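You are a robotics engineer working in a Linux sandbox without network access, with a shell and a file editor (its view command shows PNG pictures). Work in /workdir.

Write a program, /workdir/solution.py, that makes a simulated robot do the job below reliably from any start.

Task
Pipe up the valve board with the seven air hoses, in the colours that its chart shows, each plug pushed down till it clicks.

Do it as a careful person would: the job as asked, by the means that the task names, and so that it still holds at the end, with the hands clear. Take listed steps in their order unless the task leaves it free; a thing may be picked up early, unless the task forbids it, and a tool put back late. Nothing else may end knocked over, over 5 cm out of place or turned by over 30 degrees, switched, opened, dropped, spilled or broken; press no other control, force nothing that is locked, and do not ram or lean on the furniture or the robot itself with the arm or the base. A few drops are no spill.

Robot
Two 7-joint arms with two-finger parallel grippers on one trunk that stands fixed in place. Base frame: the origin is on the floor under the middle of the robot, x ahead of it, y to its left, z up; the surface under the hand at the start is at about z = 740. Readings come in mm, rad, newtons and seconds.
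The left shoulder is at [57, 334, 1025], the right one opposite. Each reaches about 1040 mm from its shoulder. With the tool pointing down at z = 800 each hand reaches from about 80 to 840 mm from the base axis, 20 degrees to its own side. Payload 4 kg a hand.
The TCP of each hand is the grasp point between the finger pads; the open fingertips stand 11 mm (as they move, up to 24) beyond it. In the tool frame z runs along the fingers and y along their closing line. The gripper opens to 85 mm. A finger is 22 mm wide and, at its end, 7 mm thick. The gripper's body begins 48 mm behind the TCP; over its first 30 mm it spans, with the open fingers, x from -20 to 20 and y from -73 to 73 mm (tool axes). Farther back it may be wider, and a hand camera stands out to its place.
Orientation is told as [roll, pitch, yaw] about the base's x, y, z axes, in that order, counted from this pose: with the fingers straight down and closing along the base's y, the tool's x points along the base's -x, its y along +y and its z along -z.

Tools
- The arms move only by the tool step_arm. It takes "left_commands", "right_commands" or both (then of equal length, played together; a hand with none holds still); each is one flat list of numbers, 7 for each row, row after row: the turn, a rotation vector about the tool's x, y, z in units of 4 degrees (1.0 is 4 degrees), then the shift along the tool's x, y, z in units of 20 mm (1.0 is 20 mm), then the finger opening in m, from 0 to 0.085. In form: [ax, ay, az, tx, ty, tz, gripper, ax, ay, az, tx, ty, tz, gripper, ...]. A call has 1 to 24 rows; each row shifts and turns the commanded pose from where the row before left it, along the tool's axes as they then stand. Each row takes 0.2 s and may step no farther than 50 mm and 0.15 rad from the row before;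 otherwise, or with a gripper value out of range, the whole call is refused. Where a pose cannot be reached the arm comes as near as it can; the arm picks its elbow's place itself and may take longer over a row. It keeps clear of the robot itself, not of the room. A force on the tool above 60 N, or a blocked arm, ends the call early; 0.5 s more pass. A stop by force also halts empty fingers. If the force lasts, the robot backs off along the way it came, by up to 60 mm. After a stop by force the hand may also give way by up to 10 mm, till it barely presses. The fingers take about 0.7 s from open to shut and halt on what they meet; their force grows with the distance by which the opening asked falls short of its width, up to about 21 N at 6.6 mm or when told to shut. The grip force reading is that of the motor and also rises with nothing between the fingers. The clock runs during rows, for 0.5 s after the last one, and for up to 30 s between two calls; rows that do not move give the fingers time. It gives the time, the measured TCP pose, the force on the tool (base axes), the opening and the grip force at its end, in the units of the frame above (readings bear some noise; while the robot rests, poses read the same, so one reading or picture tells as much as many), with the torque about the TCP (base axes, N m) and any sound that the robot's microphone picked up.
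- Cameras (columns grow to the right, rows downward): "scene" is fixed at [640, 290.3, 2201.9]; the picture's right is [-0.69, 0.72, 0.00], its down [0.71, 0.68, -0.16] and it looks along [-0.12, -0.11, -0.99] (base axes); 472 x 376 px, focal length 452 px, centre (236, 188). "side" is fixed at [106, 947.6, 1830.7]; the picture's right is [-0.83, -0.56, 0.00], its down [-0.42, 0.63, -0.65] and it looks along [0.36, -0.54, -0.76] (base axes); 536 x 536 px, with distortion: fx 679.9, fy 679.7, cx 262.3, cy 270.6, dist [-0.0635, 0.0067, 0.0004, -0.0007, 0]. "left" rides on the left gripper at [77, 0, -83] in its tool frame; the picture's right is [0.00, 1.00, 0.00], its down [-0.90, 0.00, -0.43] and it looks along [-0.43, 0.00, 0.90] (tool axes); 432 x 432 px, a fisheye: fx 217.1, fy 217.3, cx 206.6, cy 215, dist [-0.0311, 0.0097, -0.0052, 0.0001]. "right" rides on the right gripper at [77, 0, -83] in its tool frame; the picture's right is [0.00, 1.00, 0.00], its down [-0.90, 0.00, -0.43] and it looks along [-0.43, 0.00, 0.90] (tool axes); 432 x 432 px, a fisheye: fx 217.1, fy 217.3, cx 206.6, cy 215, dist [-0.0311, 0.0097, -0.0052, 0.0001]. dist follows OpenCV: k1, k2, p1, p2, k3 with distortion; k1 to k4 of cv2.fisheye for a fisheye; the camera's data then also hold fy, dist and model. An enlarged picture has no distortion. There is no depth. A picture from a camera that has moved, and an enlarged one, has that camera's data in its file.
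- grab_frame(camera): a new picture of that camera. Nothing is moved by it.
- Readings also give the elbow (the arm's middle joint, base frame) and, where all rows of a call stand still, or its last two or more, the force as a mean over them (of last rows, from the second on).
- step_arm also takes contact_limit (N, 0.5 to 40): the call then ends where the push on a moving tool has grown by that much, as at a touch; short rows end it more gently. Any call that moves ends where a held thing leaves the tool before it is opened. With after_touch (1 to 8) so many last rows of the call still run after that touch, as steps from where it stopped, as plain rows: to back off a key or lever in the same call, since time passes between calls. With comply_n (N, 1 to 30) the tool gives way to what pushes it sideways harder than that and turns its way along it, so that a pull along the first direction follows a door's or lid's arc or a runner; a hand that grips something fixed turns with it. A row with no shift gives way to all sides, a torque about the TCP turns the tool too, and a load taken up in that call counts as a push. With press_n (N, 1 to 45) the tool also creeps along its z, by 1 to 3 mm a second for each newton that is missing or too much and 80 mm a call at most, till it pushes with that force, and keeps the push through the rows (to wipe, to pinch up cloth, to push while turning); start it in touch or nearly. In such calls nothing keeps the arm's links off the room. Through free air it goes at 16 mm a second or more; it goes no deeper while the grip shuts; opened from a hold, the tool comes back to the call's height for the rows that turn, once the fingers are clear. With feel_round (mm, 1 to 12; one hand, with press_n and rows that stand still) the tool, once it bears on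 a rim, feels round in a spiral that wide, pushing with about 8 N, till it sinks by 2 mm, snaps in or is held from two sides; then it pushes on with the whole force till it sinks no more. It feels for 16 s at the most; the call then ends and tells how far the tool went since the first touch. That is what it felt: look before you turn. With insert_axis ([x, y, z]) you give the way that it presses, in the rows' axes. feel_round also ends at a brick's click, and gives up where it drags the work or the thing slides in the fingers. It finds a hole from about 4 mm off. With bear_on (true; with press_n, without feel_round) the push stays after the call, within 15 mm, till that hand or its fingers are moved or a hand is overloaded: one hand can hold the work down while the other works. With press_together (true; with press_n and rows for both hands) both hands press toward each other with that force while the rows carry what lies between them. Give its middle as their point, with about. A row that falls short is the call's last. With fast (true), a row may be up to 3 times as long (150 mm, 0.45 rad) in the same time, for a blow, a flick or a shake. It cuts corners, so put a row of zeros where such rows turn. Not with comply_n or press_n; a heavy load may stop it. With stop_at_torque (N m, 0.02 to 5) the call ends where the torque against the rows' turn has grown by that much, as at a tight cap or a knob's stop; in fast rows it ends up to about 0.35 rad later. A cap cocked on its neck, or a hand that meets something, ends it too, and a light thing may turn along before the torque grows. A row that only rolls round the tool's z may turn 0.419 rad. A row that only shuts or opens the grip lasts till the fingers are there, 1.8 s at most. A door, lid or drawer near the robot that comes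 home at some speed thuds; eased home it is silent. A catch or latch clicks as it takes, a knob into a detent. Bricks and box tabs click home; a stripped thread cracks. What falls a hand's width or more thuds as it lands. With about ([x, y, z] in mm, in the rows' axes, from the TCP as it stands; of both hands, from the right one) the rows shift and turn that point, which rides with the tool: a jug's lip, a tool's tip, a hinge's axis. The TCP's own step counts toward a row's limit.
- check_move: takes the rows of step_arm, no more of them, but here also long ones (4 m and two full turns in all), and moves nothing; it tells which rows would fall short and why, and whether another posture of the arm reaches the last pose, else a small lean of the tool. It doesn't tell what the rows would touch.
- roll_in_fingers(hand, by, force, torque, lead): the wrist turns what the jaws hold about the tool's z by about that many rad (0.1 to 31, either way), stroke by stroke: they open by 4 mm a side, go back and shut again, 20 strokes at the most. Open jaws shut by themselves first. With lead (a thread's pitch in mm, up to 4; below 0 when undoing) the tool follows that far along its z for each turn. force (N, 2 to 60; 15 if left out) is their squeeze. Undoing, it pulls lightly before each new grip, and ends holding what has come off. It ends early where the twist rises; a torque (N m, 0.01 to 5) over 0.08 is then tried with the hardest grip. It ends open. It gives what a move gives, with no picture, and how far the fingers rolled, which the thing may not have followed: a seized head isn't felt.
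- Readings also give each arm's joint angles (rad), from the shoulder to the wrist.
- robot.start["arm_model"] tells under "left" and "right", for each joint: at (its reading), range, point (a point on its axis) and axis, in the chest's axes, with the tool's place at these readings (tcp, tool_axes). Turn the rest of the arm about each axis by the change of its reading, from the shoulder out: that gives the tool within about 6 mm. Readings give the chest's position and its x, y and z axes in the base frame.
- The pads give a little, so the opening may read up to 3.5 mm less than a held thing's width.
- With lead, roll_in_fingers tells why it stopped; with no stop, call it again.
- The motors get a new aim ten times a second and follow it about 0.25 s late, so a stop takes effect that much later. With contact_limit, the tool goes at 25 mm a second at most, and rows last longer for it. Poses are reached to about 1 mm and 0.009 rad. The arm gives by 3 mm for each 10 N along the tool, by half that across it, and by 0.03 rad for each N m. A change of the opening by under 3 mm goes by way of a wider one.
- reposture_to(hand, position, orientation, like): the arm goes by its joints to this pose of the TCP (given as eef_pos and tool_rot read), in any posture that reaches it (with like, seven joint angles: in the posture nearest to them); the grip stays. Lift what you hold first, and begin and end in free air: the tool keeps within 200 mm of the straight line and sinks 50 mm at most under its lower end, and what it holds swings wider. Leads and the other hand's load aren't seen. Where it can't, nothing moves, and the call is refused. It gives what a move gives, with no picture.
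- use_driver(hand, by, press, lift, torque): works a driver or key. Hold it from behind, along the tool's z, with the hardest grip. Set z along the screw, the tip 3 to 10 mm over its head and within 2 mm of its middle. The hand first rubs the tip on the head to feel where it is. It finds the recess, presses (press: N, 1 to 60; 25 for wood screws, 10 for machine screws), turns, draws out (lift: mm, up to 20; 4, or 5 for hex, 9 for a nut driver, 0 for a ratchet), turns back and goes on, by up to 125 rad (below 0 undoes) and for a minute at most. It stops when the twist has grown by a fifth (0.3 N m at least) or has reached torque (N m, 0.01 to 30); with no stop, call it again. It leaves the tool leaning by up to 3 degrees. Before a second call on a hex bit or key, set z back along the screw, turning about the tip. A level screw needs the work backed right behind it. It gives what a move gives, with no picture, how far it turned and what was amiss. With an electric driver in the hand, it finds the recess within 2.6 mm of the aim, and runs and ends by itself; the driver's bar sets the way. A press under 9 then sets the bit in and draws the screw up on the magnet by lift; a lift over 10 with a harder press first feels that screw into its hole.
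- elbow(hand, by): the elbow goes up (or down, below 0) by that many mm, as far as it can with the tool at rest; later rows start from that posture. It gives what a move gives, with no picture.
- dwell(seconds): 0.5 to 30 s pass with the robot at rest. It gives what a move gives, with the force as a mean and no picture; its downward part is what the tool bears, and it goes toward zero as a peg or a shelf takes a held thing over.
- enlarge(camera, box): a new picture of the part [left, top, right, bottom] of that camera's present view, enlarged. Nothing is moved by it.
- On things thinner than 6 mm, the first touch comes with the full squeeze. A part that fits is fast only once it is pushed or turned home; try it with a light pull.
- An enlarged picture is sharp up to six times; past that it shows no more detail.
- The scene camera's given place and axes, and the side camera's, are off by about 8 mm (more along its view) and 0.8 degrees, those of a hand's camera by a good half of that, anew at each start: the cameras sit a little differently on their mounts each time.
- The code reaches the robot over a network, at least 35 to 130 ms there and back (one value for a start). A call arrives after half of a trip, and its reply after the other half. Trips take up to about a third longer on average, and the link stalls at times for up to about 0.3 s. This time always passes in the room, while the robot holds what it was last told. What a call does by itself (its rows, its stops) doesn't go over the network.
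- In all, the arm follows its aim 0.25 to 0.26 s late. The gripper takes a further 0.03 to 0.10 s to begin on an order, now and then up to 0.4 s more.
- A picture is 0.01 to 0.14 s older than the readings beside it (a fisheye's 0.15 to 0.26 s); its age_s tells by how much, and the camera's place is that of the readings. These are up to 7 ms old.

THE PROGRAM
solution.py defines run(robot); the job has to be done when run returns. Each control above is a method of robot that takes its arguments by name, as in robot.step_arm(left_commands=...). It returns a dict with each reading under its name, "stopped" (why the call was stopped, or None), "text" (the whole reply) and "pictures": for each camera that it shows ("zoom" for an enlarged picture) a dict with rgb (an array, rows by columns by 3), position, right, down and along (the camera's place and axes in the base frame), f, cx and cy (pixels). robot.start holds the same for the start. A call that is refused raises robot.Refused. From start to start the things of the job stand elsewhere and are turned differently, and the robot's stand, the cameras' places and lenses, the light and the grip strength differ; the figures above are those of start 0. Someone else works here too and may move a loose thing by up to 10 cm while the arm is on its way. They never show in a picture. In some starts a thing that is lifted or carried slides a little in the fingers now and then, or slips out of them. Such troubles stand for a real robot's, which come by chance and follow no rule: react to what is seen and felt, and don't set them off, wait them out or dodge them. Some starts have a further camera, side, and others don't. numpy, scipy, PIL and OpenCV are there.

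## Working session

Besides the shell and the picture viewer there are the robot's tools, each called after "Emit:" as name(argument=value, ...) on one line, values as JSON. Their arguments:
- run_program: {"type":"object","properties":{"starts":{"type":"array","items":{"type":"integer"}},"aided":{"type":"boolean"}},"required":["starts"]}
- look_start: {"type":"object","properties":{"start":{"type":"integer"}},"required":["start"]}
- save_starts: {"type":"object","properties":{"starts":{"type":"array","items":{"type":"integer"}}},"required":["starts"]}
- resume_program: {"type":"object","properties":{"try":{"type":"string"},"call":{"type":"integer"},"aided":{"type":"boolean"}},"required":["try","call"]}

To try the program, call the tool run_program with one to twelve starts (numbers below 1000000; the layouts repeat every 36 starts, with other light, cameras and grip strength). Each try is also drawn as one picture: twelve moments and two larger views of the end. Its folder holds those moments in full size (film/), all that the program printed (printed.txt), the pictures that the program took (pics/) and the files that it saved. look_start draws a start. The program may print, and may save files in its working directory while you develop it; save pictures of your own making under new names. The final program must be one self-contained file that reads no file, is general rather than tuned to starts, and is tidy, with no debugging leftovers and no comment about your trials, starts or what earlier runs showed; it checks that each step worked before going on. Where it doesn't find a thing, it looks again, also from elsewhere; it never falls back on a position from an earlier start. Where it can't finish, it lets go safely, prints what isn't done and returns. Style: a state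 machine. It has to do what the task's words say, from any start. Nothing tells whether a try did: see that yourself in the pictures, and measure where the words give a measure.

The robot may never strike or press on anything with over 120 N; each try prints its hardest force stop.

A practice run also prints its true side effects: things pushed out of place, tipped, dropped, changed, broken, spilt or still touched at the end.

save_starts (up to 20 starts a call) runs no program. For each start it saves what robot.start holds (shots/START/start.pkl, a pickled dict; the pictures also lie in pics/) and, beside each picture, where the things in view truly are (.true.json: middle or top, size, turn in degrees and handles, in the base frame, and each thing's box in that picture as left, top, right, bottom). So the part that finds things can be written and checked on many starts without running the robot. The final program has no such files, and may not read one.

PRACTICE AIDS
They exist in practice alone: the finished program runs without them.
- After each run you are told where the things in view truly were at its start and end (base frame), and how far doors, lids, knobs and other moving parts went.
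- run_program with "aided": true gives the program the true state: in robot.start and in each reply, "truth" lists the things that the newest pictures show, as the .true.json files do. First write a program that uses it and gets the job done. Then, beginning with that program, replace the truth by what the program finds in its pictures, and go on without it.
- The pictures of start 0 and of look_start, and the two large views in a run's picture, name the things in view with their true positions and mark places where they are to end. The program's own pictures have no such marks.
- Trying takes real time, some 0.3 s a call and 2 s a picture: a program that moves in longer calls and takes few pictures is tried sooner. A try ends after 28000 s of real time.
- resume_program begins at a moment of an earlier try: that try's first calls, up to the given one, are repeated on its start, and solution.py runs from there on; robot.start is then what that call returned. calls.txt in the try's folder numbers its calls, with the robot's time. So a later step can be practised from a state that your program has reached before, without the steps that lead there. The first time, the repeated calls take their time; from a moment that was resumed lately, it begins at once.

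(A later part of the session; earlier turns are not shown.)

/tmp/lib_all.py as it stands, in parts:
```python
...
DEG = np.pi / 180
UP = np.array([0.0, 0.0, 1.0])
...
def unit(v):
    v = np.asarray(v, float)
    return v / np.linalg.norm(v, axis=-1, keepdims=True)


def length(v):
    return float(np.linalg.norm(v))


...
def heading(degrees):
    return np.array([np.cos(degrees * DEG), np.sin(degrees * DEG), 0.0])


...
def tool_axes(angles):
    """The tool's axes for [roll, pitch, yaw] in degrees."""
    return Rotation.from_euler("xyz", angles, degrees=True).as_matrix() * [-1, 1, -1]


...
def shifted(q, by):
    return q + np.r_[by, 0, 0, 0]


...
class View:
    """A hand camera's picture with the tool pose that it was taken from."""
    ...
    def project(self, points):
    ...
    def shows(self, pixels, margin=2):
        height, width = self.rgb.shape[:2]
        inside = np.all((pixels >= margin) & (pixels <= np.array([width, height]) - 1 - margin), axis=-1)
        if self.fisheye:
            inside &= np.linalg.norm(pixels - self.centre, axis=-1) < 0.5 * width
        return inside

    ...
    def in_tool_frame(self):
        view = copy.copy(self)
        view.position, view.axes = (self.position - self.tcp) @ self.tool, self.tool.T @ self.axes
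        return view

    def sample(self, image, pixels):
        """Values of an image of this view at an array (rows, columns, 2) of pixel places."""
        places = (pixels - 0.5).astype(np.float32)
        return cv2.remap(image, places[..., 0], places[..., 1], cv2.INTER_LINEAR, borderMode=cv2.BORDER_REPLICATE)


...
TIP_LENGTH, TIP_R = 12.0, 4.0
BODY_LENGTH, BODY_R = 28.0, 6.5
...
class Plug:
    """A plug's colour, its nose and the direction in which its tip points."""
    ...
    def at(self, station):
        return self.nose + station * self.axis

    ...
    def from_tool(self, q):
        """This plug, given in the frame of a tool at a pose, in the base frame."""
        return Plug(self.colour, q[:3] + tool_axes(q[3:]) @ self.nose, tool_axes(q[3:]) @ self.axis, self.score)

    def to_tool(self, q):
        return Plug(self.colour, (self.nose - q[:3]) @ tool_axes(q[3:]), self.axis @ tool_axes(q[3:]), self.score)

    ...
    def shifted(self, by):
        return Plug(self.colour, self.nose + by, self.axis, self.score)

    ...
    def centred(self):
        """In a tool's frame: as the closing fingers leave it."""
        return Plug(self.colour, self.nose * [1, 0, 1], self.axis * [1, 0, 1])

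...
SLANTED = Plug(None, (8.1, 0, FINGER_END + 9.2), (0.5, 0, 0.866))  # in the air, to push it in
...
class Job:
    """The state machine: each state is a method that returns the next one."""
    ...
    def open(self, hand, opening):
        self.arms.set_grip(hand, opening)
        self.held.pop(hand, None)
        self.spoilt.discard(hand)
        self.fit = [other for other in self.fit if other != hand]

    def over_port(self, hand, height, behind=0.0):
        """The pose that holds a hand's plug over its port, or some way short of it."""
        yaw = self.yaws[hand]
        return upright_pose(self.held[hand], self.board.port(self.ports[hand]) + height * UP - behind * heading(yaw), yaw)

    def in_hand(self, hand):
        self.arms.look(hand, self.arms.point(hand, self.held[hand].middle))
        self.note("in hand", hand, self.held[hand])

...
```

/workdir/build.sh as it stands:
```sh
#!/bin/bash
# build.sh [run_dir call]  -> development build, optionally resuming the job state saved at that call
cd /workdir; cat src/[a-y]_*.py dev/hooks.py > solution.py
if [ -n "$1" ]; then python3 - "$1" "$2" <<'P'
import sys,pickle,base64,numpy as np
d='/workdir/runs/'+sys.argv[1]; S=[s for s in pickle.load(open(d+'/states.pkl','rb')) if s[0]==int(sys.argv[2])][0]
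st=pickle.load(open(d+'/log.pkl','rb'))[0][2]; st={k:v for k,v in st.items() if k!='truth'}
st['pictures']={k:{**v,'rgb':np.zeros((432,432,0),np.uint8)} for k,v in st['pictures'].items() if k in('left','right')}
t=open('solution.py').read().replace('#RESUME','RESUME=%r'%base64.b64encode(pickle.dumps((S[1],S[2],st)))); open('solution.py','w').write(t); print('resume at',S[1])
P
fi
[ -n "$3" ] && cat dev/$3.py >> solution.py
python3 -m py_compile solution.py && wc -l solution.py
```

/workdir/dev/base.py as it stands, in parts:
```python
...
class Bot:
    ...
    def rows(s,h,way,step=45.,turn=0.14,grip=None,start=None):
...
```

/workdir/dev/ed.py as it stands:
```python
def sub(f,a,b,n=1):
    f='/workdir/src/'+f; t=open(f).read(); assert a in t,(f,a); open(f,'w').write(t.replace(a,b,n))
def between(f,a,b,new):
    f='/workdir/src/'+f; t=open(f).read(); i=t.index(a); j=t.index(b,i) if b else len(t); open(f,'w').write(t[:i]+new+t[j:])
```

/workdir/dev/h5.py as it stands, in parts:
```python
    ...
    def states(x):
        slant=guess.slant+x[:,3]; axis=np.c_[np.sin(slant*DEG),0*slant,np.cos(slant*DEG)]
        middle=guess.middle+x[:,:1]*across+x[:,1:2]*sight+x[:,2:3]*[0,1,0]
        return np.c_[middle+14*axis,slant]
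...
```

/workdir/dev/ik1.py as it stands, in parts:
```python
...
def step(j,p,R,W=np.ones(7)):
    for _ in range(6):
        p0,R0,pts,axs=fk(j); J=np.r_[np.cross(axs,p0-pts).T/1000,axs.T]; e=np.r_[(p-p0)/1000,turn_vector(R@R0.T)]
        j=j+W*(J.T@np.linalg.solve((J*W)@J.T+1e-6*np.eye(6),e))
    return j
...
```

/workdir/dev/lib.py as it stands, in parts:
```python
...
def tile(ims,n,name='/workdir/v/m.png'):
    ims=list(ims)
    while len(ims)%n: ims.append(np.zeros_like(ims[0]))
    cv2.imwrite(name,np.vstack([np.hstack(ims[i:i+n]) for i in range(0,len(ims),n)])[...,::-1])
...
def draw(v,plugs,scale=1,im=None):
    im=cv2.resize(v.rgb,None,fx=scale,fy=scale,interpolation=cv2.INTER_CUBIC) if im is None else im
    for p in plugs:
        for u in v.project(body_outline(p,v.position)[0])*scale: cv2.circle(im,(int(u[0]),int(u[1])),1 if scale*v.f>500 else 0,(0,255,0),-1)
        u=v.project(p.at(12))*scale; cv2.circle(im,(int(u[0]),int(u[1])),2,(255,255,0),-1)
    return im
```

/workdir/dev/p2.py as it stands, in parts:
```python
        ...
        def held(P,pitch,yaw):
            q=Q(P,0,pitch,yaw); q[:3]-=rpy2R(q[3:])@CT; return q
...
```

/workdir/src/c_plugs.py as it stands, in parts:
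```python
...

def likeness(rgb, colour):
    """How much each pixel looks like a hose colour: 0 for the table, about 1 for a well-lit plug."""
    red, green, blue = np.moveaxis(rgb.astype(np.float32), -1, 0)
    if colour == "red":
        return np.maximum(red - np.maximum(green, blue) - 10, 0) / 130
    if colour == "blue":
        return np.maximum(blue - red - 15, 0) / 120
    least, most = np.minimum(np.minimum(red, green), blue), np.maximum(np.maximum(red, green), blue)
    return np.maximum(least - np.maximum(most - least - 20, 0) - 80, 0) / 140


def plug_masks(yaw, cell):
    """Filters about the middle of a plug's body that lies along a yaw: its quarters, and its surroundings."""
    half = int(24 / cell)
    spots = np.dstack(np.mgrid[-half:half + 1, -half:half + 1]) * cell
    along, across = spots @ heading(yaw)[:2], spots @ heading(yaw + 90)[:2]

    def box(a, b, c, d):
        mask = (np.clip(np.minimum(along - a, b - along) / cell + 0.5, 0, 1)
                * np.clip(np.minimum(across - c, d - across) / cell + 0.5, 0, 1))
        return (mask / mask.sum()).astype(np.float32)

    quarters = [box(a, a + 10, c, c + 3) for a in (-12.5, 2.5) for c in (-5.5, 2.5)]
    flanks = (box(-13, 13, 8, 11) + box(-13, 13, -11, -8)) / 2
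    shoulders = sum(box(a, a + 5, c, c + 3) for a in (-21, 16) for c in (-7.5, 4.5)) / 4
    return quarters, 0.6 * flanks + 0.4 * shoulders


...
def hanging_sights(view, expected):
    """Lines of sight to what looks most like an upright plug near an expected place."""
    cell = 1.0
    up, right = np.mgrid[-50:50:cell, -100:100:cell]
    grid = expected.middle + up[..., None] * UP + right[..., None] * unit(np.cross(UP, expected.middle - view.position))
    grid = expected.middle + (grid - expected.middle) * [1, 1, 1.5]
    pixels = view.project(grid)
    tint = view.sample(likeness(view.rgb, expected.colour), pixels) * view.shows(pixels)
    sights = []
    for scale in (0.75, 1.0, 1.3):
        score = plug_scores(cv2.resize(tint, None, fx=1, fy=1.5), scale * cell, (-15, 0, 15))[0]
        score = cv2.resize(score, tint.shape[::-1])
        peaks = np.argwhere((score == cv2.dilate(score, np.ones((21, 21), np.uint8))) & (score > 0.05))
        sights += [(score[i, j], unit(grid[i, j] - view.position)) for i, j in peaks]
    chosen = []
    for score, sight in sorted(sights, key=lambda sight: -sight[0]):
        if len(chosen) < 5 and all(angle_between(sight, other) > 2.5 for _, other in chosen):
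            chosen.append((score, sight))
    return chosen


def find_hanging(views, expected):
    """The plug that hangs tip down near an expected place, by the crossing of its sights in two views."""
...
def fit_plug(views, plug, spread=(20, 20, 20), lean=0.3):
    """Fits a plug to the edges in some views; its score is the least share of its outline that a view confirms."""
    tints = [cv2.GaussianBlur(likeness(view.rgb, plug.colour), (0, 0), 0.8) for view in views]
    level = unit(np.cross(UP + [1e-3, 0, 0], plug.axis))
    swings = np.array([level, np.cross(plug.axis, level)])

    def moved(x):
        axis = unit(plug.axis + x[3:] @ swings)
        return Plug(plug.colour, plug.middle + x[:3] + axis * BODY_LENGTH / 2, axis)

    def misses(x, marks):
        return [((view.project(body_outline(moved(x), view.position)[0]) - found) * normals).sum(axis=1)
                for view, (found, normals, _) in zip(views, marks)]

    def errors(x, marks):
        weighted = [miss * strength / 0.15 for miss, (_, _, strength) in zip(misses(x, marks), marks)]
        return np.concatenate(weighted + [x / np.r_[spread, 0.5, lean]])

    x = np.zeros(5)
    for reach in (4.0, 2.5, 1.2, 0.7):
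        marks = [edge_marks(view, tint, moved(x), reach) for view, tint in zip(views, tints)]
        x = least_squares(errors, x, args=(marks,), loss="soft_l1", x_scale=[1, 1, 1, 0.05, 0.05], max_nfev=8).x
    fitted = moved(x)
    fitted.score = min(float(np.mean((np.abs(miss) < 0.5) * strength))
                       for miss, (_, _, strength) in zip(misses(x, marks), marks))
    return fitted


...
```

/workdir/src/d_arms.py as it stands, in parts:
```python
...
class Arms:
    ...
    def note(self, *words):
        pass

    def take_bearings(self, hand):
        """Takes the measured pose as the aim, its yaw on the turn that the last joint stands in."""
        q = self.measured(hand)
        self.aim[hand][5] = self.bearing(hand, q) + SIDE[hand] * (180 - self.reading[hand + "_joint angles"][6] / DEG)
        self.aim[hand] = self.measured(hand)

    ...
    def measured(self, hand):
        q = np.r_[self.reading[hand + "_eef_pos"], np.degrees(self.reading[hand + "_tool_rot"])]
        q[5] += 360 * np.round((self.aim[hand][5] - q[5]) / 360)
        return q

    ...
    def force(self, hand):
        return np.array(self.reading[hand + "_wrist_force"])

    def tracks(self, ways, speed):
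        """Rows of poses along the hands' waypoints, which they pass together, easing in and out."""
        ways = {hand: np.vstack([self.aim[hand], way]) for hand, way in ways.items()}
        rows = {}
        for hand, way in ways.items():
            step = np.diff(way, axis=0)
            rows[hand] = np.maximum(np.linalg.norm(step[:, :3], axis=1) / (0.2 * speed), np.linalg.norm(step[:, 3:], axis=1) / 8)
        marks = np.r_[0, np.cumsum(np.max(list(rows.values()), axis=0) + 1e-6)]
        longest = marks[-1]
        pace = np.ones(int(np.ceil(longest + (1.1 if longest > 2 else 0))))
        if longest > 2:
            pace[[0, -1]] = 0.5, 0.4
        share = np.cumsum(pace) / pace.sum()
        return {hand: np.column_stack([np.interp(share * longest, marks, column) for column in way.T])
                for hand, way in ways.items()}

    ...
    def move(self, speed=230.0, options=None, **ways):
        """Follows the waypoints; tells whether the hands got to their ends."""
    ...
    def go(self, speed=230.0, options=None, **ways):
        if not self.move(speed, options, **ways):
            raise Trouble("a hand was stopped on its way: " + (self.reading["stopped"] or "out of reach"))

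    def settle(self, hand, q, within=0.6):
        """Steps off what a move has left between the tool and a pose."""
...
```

View /workdir/v/m.png

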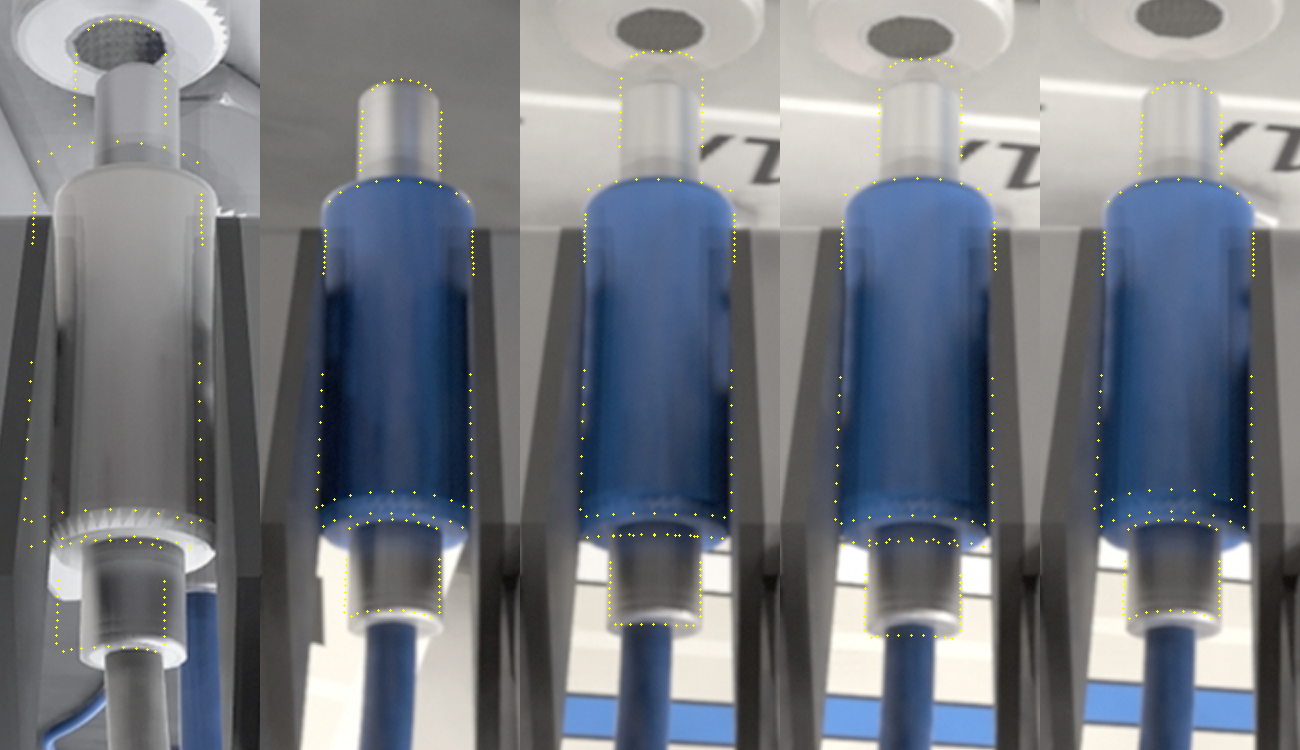

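```bash
cd /workdir && cat > src/c_held.py <<'P'


# A held plug's edges as its hand's camera sees them. Rims: station, radius, weight, and whether the side toward the
# hose is the lighter one (1) or may be either (0). Sides: two stations and a radius.
RIMS = ((11.6, 2.9, 0.6, 0), (-0.6, 6.6, 1.5, 0), (-26.7, 6.0, 0.7, 1), (-28.3, 5.9, 0.7, 0), (-28.1, 3.7, 0.7, 0),
        (-34.7, 3.35, 1.5, 1))
SIDES = ((4, 10, 3.5), (-6, -2, 6.25), (-26, -15, 6.0), (-34, -30, 3.55))


def held_edges():
    """Points along the edges and their normals, each as station, way toward the camera and way along the closing line."""
    angles, zero = np.linspace(-1.1, 1.1, 9), np.zeros(9)
    edges = [(np.c_[zero + s, r * np.cos(angles), r * np.sin(angles)], np.c_[zero + 1, zero, zero]) for s, r, _, _ in RIMS]
    edges += [(np.c_[np.linspace(a, b, 9), zero + r * r / 130, zero + sign * r], np.c_[zero, zero, zero + sign])
              for a, b, r in SIDES for sign in (-1, 1)]
    return np.array(edges).swapaxes(0, 1).reshape(2, -1, 3)


def held_scores(view, noses, axes, gap):
    """How well each of many places of a plug between the fingers explains the edges in a view in the tool frame."""
    points, normals = held_edges()
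    scale = view.f / length(noses.mean(axis=0) - view.position)
    image = cv2.GaussianBlur(np.log(view.rgb.astype(np.float32) + 20), (0, 0), 0.6 * gap * scale)
    frames = np.stack([axes, axes[:, ::-1] * [1, 0, -1], np.tile([0, 1, 0], (len(axes), 1))], axis=1)
    rear, front = (view.sample(image, view.project(noses[:, None] + (points + k * normals) @ frames)) for k in (-gap, gap))
    steps = (rear - front).reshape(len(noses), -1, 9, 3).mean(axis=2)
    weights, signed = np.r_[np.array(RIMS)[:, 2:], [(0.35, 0)] * 2 * len(SIDES)].T
    sizes = np.linalg.norm(steps, axis=2) * (steps.sum(axis=2) * signed >= 0)
    return sizes / (sizes + 0.12) @ weights / weights.sum()


def fit_held(view, guess, doubt, sideways):
    """Where a plug is between the fingers; doubt(noses, axes) weighs against places that are unlikely."""
    view, chance = view.in_tool_frame(), np.random.default_rng(0)
    sight = unit((guess.middle - view.position) * [1, 0, 1])
    ways = np.array([sight[::-1] * [1, 0, -1], sight, [0, 1, 0]])

    def places(x):
        slants = (guess.slant + x[:, 3]) * DEG
        axes = np.c_[np.sin(slants), np.zeros(len(x)), np.cos(slants)]
        return guess.middle + x[:, :3] @ ways + axes * BODY_LENGTH / 2, axes

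    x = np.array(list(itertools.product(0.35 * np.arange(-30, 31), range(-12, 13, 3), sideways, range(-30, 31, 2))), float)
    x = x[np.argsort(doubt(*places(x)))[:12000]]
    for gap, kept in ((0.35, 60), (0.25, 20), (0.2, 5), (0.2, 1)):
        scores = held_scores(view, *places(x), gap)
        order = np.argsort(doubt(*places(x)) - scores)[:kept]
        best = x[order]
        scatter = chance.normal(size=(kept, 2400 // kept, 4)) * np.array([0.6, 4, 0.6, 3]) * gap
        x = np.vstack([best, (best[:, None] + scatter).reshape(-1, 4)])
    (nose,), (axis,) = places(best)
    return Plug(guess.colour, nose, axis, float(scores[order[0]]))


def surprise(off, usual):
    return 0.02 * np.log1p((off / usual) ** 2)


def fit_taken(view, standing, q):
    """The plug in the fingers that have just shut on it, its tip being still where it stood."""
    guess, up = standing.to_tool(q).centred(), tool_axes(q[3:])[2]

    def doubt(noses, axes):
        tips = noses + TIP_LENGTH * axes - guess.at(TIP_LENGTH)
        return (1.5 * surprise(tips @ up, 1.0) + 0.5 * surprise(np.linalg.norm(tips, axis=1), 5)
                + surprise(np.linalg.norm(axes - guess.axis, axis=1), 8 * DEG))

    return fit_held(view, guess, doubt, (-0.8, -0.4, 0, 0.4, 0.8))


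def fit_carried(view, held):
    """The plug in the fingers, where it may have slid along itself or turned since it was last seen."""
    def doubt(noses, axes):
        shifts = noses - axes * BODY_LENGTH / 2 - held.middle
        along = shifts @ held.axis
        return (surprise(along, 1.5) + surprise(np.linalg.norm(shifts - along[:, None] * held.axis, axis=1), 0.7)
                + surprise(np.linalg.norm(axes - held.axis, axis=1), 4 * DEG))

    return fit_held(view, held, doubt, (0,))
P
cd dev && cat > h6.py <<'P'
from lib import *
D=pickle.load(open('/tmp/inhand.pkl','rb')); ref={}; rng=np.random.default_rng(1)
for run,n,h,v,q,t in D:
    if n in(179,194,209,224,237,251,92,106) or (t['tilt']>30 and n>200): continue
    key=(run,h,t['name']); t0=time.time(); A=tool_axes(q[3:])
    if key not in ref:
        g=SLANTED.from_tool(q); g=g.shifted(np.array(t['centre'])-g.at(-11.5)+rng.normal(size=3)*[2,2,0.5])
        p=ref[key]=fit_taken(v,g,q); m='REF'
    else: p=fit_carried(v,ref[key]); m='tip moved %.1f'%length(p.at(12)-ref[key].at(12))
    b=p.from_tool(q); d=(np.array(t['centre'])-b.at(-11.5))
    print(run[-2:],'%3d'%n,h[0],t['name'][0],'sl%.0f s%.2f y%.1f'%(p.slant,p.score,p.nose[1]),'ahead %4.1f side %4.1f up %4.1f'%(d@heading(q[5]),d@heading(q[5]+90),d[2]),'tilt %2d/%2.0f'%(t['tilt'],90-b.dip),m)
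print(time.time()-t0)
P
python3 h6.py
```

```text
13  48 r b sl30 s0.72 y0.3 ahead -0.9 side -0.0 up  0.3 tilt  0/ 4 REF
13  75 l b sl28 s0.76 y-0.1 ahead  2.1 side  0.2 up -0.2 tilt  2/ 0 REF
13  78 l b sl27 s0.70 y-0.1 ahead  2.0 side  0.2 up -0.3 tilt  1/ 2 tip moved 0.1
13  79 r b sl30 s0.69 y0.3 ahead -0.7 side -0.1 up  0.5 tilt  3/ 0 tip moved 0.3
13  44 r b sl33 s0.72 y-0.2 ahead  0.9 side  0.6 up -0.1 tilt  2/ 2 REF
13  64 l b sl29 s0.71 y0.1 ahead  0.9 side  0.5 up  0.2 tilt 10/10 REF
13  43 r b sl33 s0.74 y0.5 ahead  1.9 side -0.7 up  0.1 tilt  5/ 5 REF
13  75 l b sl27 s0.72 y0.3 ahead  0.3 side -0.5 up  0.3 tilt 11/11 REF
t2  43 r b sl28 s0.73 y0.7 ahead -0.4 side -1.2 up -0.7 tilt 12/12 REF
t2  62 l b sl26 s0.70 y0.4 ahead  1.2 side  0.4 up -0.6 tilt 11/10 REF
t2  69 l b sl27 s0.72 y0.3 ahead  1.3 side  0.1 up -0.8 tilt  2/ 3 tip moved 0.2
t2  70 r b sl31 s0.71 y0.7 ahead -0.1 side -0.8 up -0.4 tilt  3/ 1 tip moved 1.2
t2 113 l w sl34 s0.77 y0.5 ahead  1.4 side -0.3 up -0.2 tilt 10/10 REF
t2 167 r w sl33 s0.72 y0.6 ahead -0.3 side -0.6 up -0.3 tilt  8/ 4 REF
t2 172 l w sl27 s0.62 y0.3 ahead  2.3 side  0.1 up -0.2 tilt 14/10 tip moved 3.3
t2 173 r w sl33 s0.69 y0.7 ahead -0.9 side -0.2 up  0.3 tilt  2/ 3 tip moved 0.2
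t2 185 l w sl40 s0.63 y0.2 ahead  3.7 side -0.0 up  3.7 tilt 22/ 4 tip moved 3.0
t2 186 r w sl29 s0.72 y0.7 ahead -0.9 side -1.0 up  0.0 tilt  2/ 1 tip moved 1.5
t2 200 l w sl35 s0.46 y0.2 ahead  1.8 side -0.4 up  5.7 tilt 61/ 2 tip moved 2.0
t2 201 r w sl32 s0.70 y0.5 ahead -1.3 side -0.3 up -0.4 tilt  2/ 3 tip moved 0.3
t2 216 r w sl30 s0.71 y0.7 ahead -0.8 side -0.5 up -0.0 tilt  1/ 1 tip moved 1.1
t2 231 r w sl36 s0.71 y0.5 ahead -0.9 side -0.5 up  1.3 tilt  1/ 7 tip moved 1.4
t2 244 r w sl30 s0.70 y0.6 ahead -1.4 side -0.3 up  0.2 tilt  1/ 1 tip moved 1.2
t5  57 r b sl31 s0.75 y0.8 ahead  0.3 side -1.1 up  0.9 tilt 14/14 REF
t5  78 l b sl30 s0.75 y-0.5 ahead  2.0 side  0.4 up -0.1 tilt  4/ 5 REF
t5  83 l b sl30 s0.72 y-0.5 ahead  1.3 side  0.6 up  0.6 tilt  5/ 6 tip moved 0.1
t5  84 r b sl30 s0.66 y0.8 ahead -0.0 side -0.7 up  1.2 tilt  3/ 4 tip moved 0.4
t5  98 l b sl31 s0.75 y-0.6 ahead  1.2 side  0.2 up  0.9 tilt  4/ 4 tip moved 0.3
t5  99 r b sl30 s0.68 y0.8 ahead  0.6 side -0.6 up  1.2 tilt  3/ 4 tip moved 0.1
t5 112 l b sl30 s0.76 y-0.5 ahead  1.1 side  0.9 up  0.5 tilt  5/ 5 tip moved 0.2
t5 113 r b sl30 s0.67 y0.8 ahead  0.5 side -0.9 up  1.1 tilt  3/ 5 tip moved 0.3
0.2923705577850342
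```

```bash
cd /workdir && cat > /tmp/e.py <<'P'
from ed import *
between('c_plugs.py','def likeness(','def plug_masks','''def likeness(rgb, colour, upright=False):
    """How much each pixel looks like a hose colour: 0 for the table, about 1 for a plug, which is dimmer upright."""
    red, green, blue = np.moveaxis(rgb.astype(np.float32), -1, 0)
    if colour == "red":
        return np.maximum(red - np.maximum(green, blue) - 10, 0) / 130
    if colour == "blue":
        return np.maximum(blue - red - 15, 0) / 120
    least, most = np.minimum(np.minimum(red, green), blue), np.maximum(np.maximum(red, green), blue)
    light = least - np.maximum(most - least - 20, 0)
    if upright:
        table = max(float(np.median(least[:len(least) // 2])), 30.0)
        return np.clip((light / table - 1.1) / 1.1, 0, 1) - np.clip((light / table - 2.9) / 1.2, 0, 0.5)
    return np.maximum(light - 80, 0) / 140


''')
sub('c_plugs.py','tint = view.sample(likeness(view.rgb, expected.colour), pixels) * view.shows(pixels)','tint = view.sample(likeness(view.rgb, expected.colour, True), pixels) * view.shows(pixels)')
sub('c_plugs.py','tints = [cv2.GaussianBlur(likeness(view.rgb, plug.colour), (0, 0), 0.8) for view in views]','tints = [cv2.GaussianBlur(likeness(view.rgb, plug.colour, plug.dip > 55), (0, 0), 0.8) for view in views]')
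P
PYTHONPATH=dev python3 /tmp/e.py; cd dev; cat > h7.py <<'P'
from lib import *
def zooms(run,ns):
    L=pickle.load(open('/workdir/runs/'+run+'/log.pkl','rb')); S=pickle.load(open('/workdir/runs/'+run+'/states.pkl','rb'))
    mount=pickle.loads(S[-1][2])['d']['arms']['d']['mount']; out=[]
    for n in ns:
        h=L[n][1]['camera']; last=next(r for _,_,r in L[n::-1] if 'left_eef_pos' in r)
        v=View(list(L[n][2]['pictures'].values())[0],last[h+'_eef_pos'],mount[h]); v.truth=L[n][2].get('truth'); out.append(v)
    return out
if __name__=='__main__':
  ims=[]
  for ns,e in (((104,106),(524.3,-185.3)),((122,124),(564.3,-185.2)),((126,128),(564.3,-185.2)),((139,141),None),((143,145),None),((157,159),(604.4,-230.1))):
    V=zooms('024_start2',ns)
    T=[t for t in V[1].truth if t['name']=='white hose plug' and t['tilt']<50 and t['centre'][2]<800]
    if e is None: e=(590,-190)
    p=find_hanging(V,Plug('white',[*e,752],-UP))
    print(ns,p.nose,'tilt %.0f s%.2f'%(90-p.dip,p.score),[(np.array(t['centre'])-p.at(-11.5),t['tilt']) for t in T],[np.median(v.rgb[:216].min(2)) for v in V])
    ims.append(cv2.resize(draw(V[1],[p]),(320,320))); ims.append(cv2.resize(np.dstack([(likeness(V[1].rgb,'white',True)*255).astype(np.uint8)]*3),(320,320)))
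  tile(ims[0::2]+ims[1::2],6)
P
python3 h7.py
```

```text
(104, 106) [ 542.3  -181.1   752.87] tilt 10 s0.86 [(array([ 0.46, -0.86, -0.18]), 11)] [np.float64(67.0), np.float64(69.0)]
(122, 124) [ 570.64 -216.61  753.11] tilt 11 s0.94 [(array([ 1.13,  0.19, -0.38]), 11)] [np.float64(73.0), np.float64(61.0)]
(126, 128) [ 572.42 -214.84  750.71] tilt 10 s0.84 [(array([-1.15, -1.78,  1.97]), 10)] [np.float64(68.0), np.float64(64.0)]
(139, 141) [ 649.09 -166.54  752.21] tilt 9 s0.83 [(array([ 0.48, -0.84,  0.42]), 11)] [np.float64(65.0), np.float64(59.0)]
(143, 145) [ 648.91 -166.34  752.3 ] tilt 8 s0.81 [(array([ 0.61, -1.06,  0.33]), 11)] [np.float64(55.0), np.float64(58.0)]
(157, 159) [ 573.66 -207.89  752.64] tilt 4 s0.86 [(array([ 0.99, -0.29, -0.11]), 6)] [np.float64(71.0), np.float64(70.0)]
```

View /workdir/v/m.png

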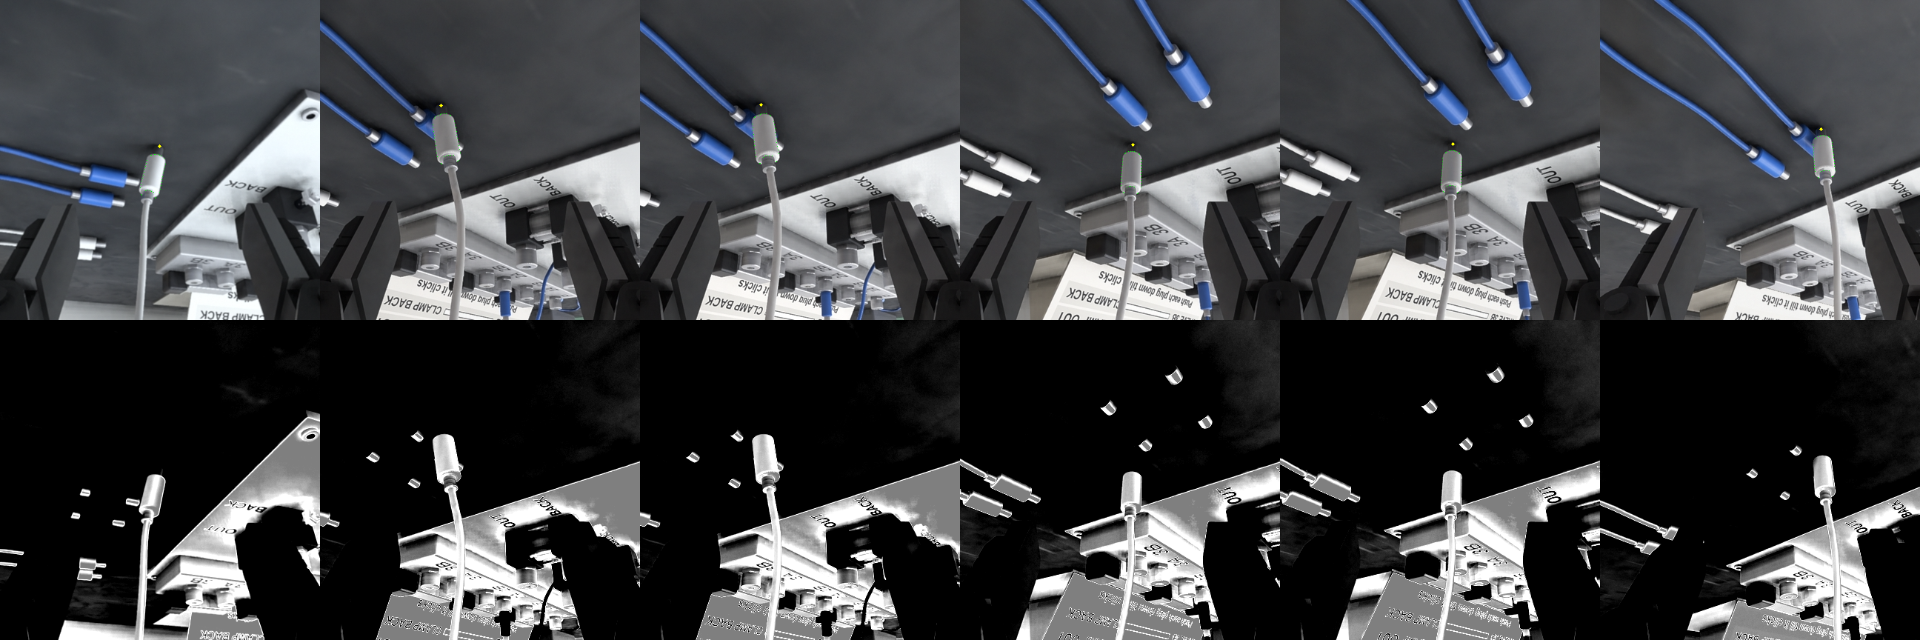

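```bash
cd /workdir && cat > /tmp/e.py <<'P'
from ed import *
sub('d_arms.py','''            rows[hand] = np.maximum(np.linalg.norm(step[:, :3], axis=1) / (0.2 * speed), np.linalg.norm(step[:, 3:], axis=1) / 8)
''','''            turned = np.hypot(np.abs(step[:, 3]) + np.abs(step[:, 5]), step[:, 4])
            rows[hand] = np.maximum(np.linalg.norm(step[:, :3], axis=1) / (0.2 * speed), turned / 8)
''')
P
PYTHONPATH=dev python3 /tmp/e.py
cat > dev/x2.py <<'P'

def _insert(self):
    arms=self.arms; R=self.robot
    for hand,off in (('right',(3.5,0)),('right',(0,4.5)),('right',(-5,0)),('right',(0,0)),('left',(-3,-3)),('left',(5,2))):
        port=self.board.port(self.ports[hand]); o=np.r_[off,0]
        arms.go(60,**{hand:shifted(self.over_port(hand,17),o)}); arms.settle(hand,shifted(self.over_port(hand,17),o))
        arms.move(options={"contact_limit": 3}, **{hand: shifted(self.over_port(hand, 4),o)})
        self.note("entered",hand,off, self.held[hand].from_tool(arms.measured(hand)).nose - port, arms.force(hand), bool(arms.reading["stopped"]))
        t=R.clock
        arms.move(options=dict(press_n=6,feel_round=6,insert_axis=(-UP@tool_axes(arms.aim[hand][3:])).tolist()),**{hand:arms.aim[hand]})
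        arms.take_bearings(hand)
        self.note("felt",R.clock-t,self.held[hand].from_tool(arms.measured(hand)).nose - port, arms.force(hand),arms.reading['text'].split('chest axes')[1].split('\n',1)[1][:300])
        arms.go(40,**{hand:shifted(arms.aim[hand],14*UP)})
        self.in_hand(hand)
    raise SystemExit
Job.insert=_insert
P
./build.sh 024_start2 70 x2; sed -n 68,73p runs/024_start2/calls.txt | cut -c1-100
```

```text
resume at insert
1554 solution.py
68 119.0 s step_arm
69 119.1 s enlarge
70 119.2 s enlarge
71 120.1 s step_arm
72 120.9 s step_arm
73 122.6 s step_arm
```

Emit:
resume_program(try="024_start2", call=70, aided=true)

```text
start 2: the program ran to its end; ended at 190 s after 41 calls; force stops 0; side effects: ah blue1 a is still touched; ah blue1 b is still touched; picture: runs/025_start2/film.png
truly, at the start (base frame, mm): red air hose middle [480.0, 415.0, 744.0]; red hose plug middle [425.0, 314.0, 746.0], turned 160.0 degrees; red hose plug middle [466.0, 305.0, 746.0], turned 161.0 degrees; blue air hose middle [532.0, 409.0, 744.0]; blue hose plug middle [514.0, 298.0, 746.0], turned -4.0 degrees; blue hose plug middle [551.0, 298.0, 746.0], turned -2.0 degrees; blue air hose middle [602.0, -318.0, 743.0]; blue hose plug middle [585.0, -205.0, 746.0], turned 178.0 degrees; blue hose plug middle [625.0, -207.0, 746.0], turned -2.0 degrees; blue air hose middle [777.0, 453.0, 743.0]; blue hose plug middle [713.0, 359.0, 746.0], turned 155.0 degrees; blue hose plug middle [750.0, 343.0, 746.0], turned -24.0 degrees; white air hose middle [476.0, -300.0, 743.0]; white hose plug middle [461.0, -187.0, 746.0], turned 177.0 degrees; white hose plug middle [501.0, -189.0, 746.0], turned 177.0 degrees; white air hose middle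 [619.0, 425.0, 743.0]
truly, at the end (base frame, mm): red air hose middle [504.0, 503.0, 745.0]; red hose plug middle [516.0, 394.0, 747.0], turned -128.0 degrees; red hose plug middle [574.0, 417.0, 747.0], turned 39.0 degrees; blue air hose middle [638.0, 91.0, 827.0]; blue hose plug middle [605.0, 140.0, 829.0], turned 132.0 degrees; blue hose plug middle [704.0, 61.0, 820.0], turned -180.0 degrees; blue air hose middle [602.0, -318.0, 743.0]; blue hose plug middle [585.0, -205.0, 746.0], turned 178.0 degrees; blue hose plug middle [625.0, -207.0, 746.0], turned -2.0 degrees; blue air hose middle [777.0, 453.0, 743.0]; blue hose plug middle [713.0, 359.0, 746.0], turned 155.0 degrees; blue hose plug middle [750.0, 343.0, 746.0], turned -24.0 degrees; white air hose middle [476.0, -300.0, 743.0]; white hose plug middle [461.0, -187.0, 746.0], turned 177.0 degrees; white hose plug middle [501.0, -189.0, 746.0], turned 177.0 degrees; white air hose middle [621.0, 424.0, 743.0]
```

```bash
cd /workdir && cut -c1-330 runs/025_start2/notes.txt | grep -v "   force"
```

```text
  0   0.0    0 state _insert
  4 123.0    4 entered right (3.5, 0) [ 3.2 -0.4  9.3] [-1.   0.5 -0.3] True
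  5 128.4   10    >> the right tool went since the first touch: [-2.6, 1.1, -6.1]
  5 128.4   10    STOP stopped in row 1 (right hand): it sank and bears again, or is held from two sides; the commanded pose is now the measured one
  5 128.4   10 felt 5.4 [2.2 0.5 3.6] [-0.9 -0.2  0.7] stopped in row 1 (right hand): it sank and bears again, or is held from two sides; the commanded pose is now the measured one
  7 129.5   13 in hand right <blue [ 8.9 -0.  33.9] az-0 dip-60 sl30 s0.00> | T-e [ 2.4 -0.1 -3. ] tilt 4/1
 11 133.4   16 entered right (0, 4.5) [-0.9  4.5 10.1] [0.3 0.4 1.2] True
 12 140.0   23    >> the right tool went since the first touch: [2.9, -4.3, -5.8]
 12 140.0   23    STOP stopped in row 1 (right hand): it sank and bears again, or is held from two sides; the commanded pose is now the measured one
 12 140.0   23 felt 6.6 [2.5 0.4 4.2] [1.3 1.4 1.2] stopped in row 1 (right hand): it sank and bears again, or is held from two sides; the commanded pose is now the measured one
 14 141.2   26 in hand right <blue [ 8.9 -0.  33.9] az-0 dip-60 sl30 s0.00> | T-e [ 1.6  0.6 -3. ] tilt 3/1
 17 144.3   29 entered right (-5, 0) [-5.3 -1.  10.1] [-0.9  0.1  0.2] True
 18 152.6   40    >> the right tool went since the first touch: [-6.6, 0.4, -12.3]
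 18 152.6   40    STOP stopped in row 1 (right hand): it sank and bears again, or is held from two sides; the commanded pose is now the measured one
 18 152.6   40 felt 8.3 [-12.   -0.   -2.3] [-0.1  0.8  0. ] stopped in row 1 (right hand): it sank and bears again, or is held from two sides; the commanded pose is now the measured one
 20 153.7   43 in hand right <blue [ 8.9 -0.  33.9] az-0 dip-60 sl30 s0.00> | T-e [ 2.7 -0.5 -2.8] tilt 3/0
 24 158.0   49 entered right (0, 0) [2.  0.3 8.6] [ 3.9  1.8 -0.5] True
 25 166.6   63    >> the right tool went since the first touch: [1.1, 1.3, -3.7]
 25 166.6   63    STOP stopped in row 1 (right hand): it sank and bears again, or is held from two sides; the commanded pose is now the measured one
 25 166.6   63 felt 8.6 [2.2 0.8 2.7] [1.9 1.3 0.3] stopped in row 1 (right hand): it sank and bears again, or is held from two sides; the commanded pose is now the measured one
 27 167.8   66 in hand right <blue [ 8.9 -0.  33.9] az-0 dip-60 sl30 s0.00> | T-e [ 1.3 -0.1 -2.8] tilt 2/1
 31 171.8   71 entered left (-3, -3) [-4.5 -2.7 10.4] [-1.3  0.9  1.4] True
 32 177.4   78    >> the left tool went since the first touch: [3.4, 2.7, -6.2]
 32 177.4   78    STOP stopped in row 1 (left hand): it sank and bears again, or is held from two sides; the commanded pose is now the measured one
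 32 177.4   78 felt 5.6 [ 0.2 -0.5  4.2] [ 0.6 -0.1  0.4] stopped in row 1 (left hand): it sank and bears again, or is held from two sides; the commanded pose is now the measured one
 34 178.4   80 in hand left <blue [ 7.   0.  30.8] az-0 dip-60 sl30 s0.00> | T-e [ 1.1  0.3 -1.7] tilt 3/0
 38 182.3   85 entered left (5, 2) [ 4.5  2.6 10.6] [-1.1  0.7  0.7] True
 39 189.1   93    >> the left tool went since the first touch: [-4.6, -2.8, -6.3]
 39 189.1   93    STOP stopped in row 1 (left hand): it sank and bears again, or is held from two sides; the commanded pose is now the measured one
 39 189.1   93 felt 6.8 [ 0.2 -0.4  4.4] [1.  0.2 1.1] stopped in row 1 (left hand): it sank and bears again, or is held from two sides; the commanded pose is now the measured one
 41 190.2   95 in hand left <blue [ 7.   0.  30.8] az-0 dip-60 sl30 s0.00> | T-e [ 0.9 -0.1 -1.6] tilt 3/1
```

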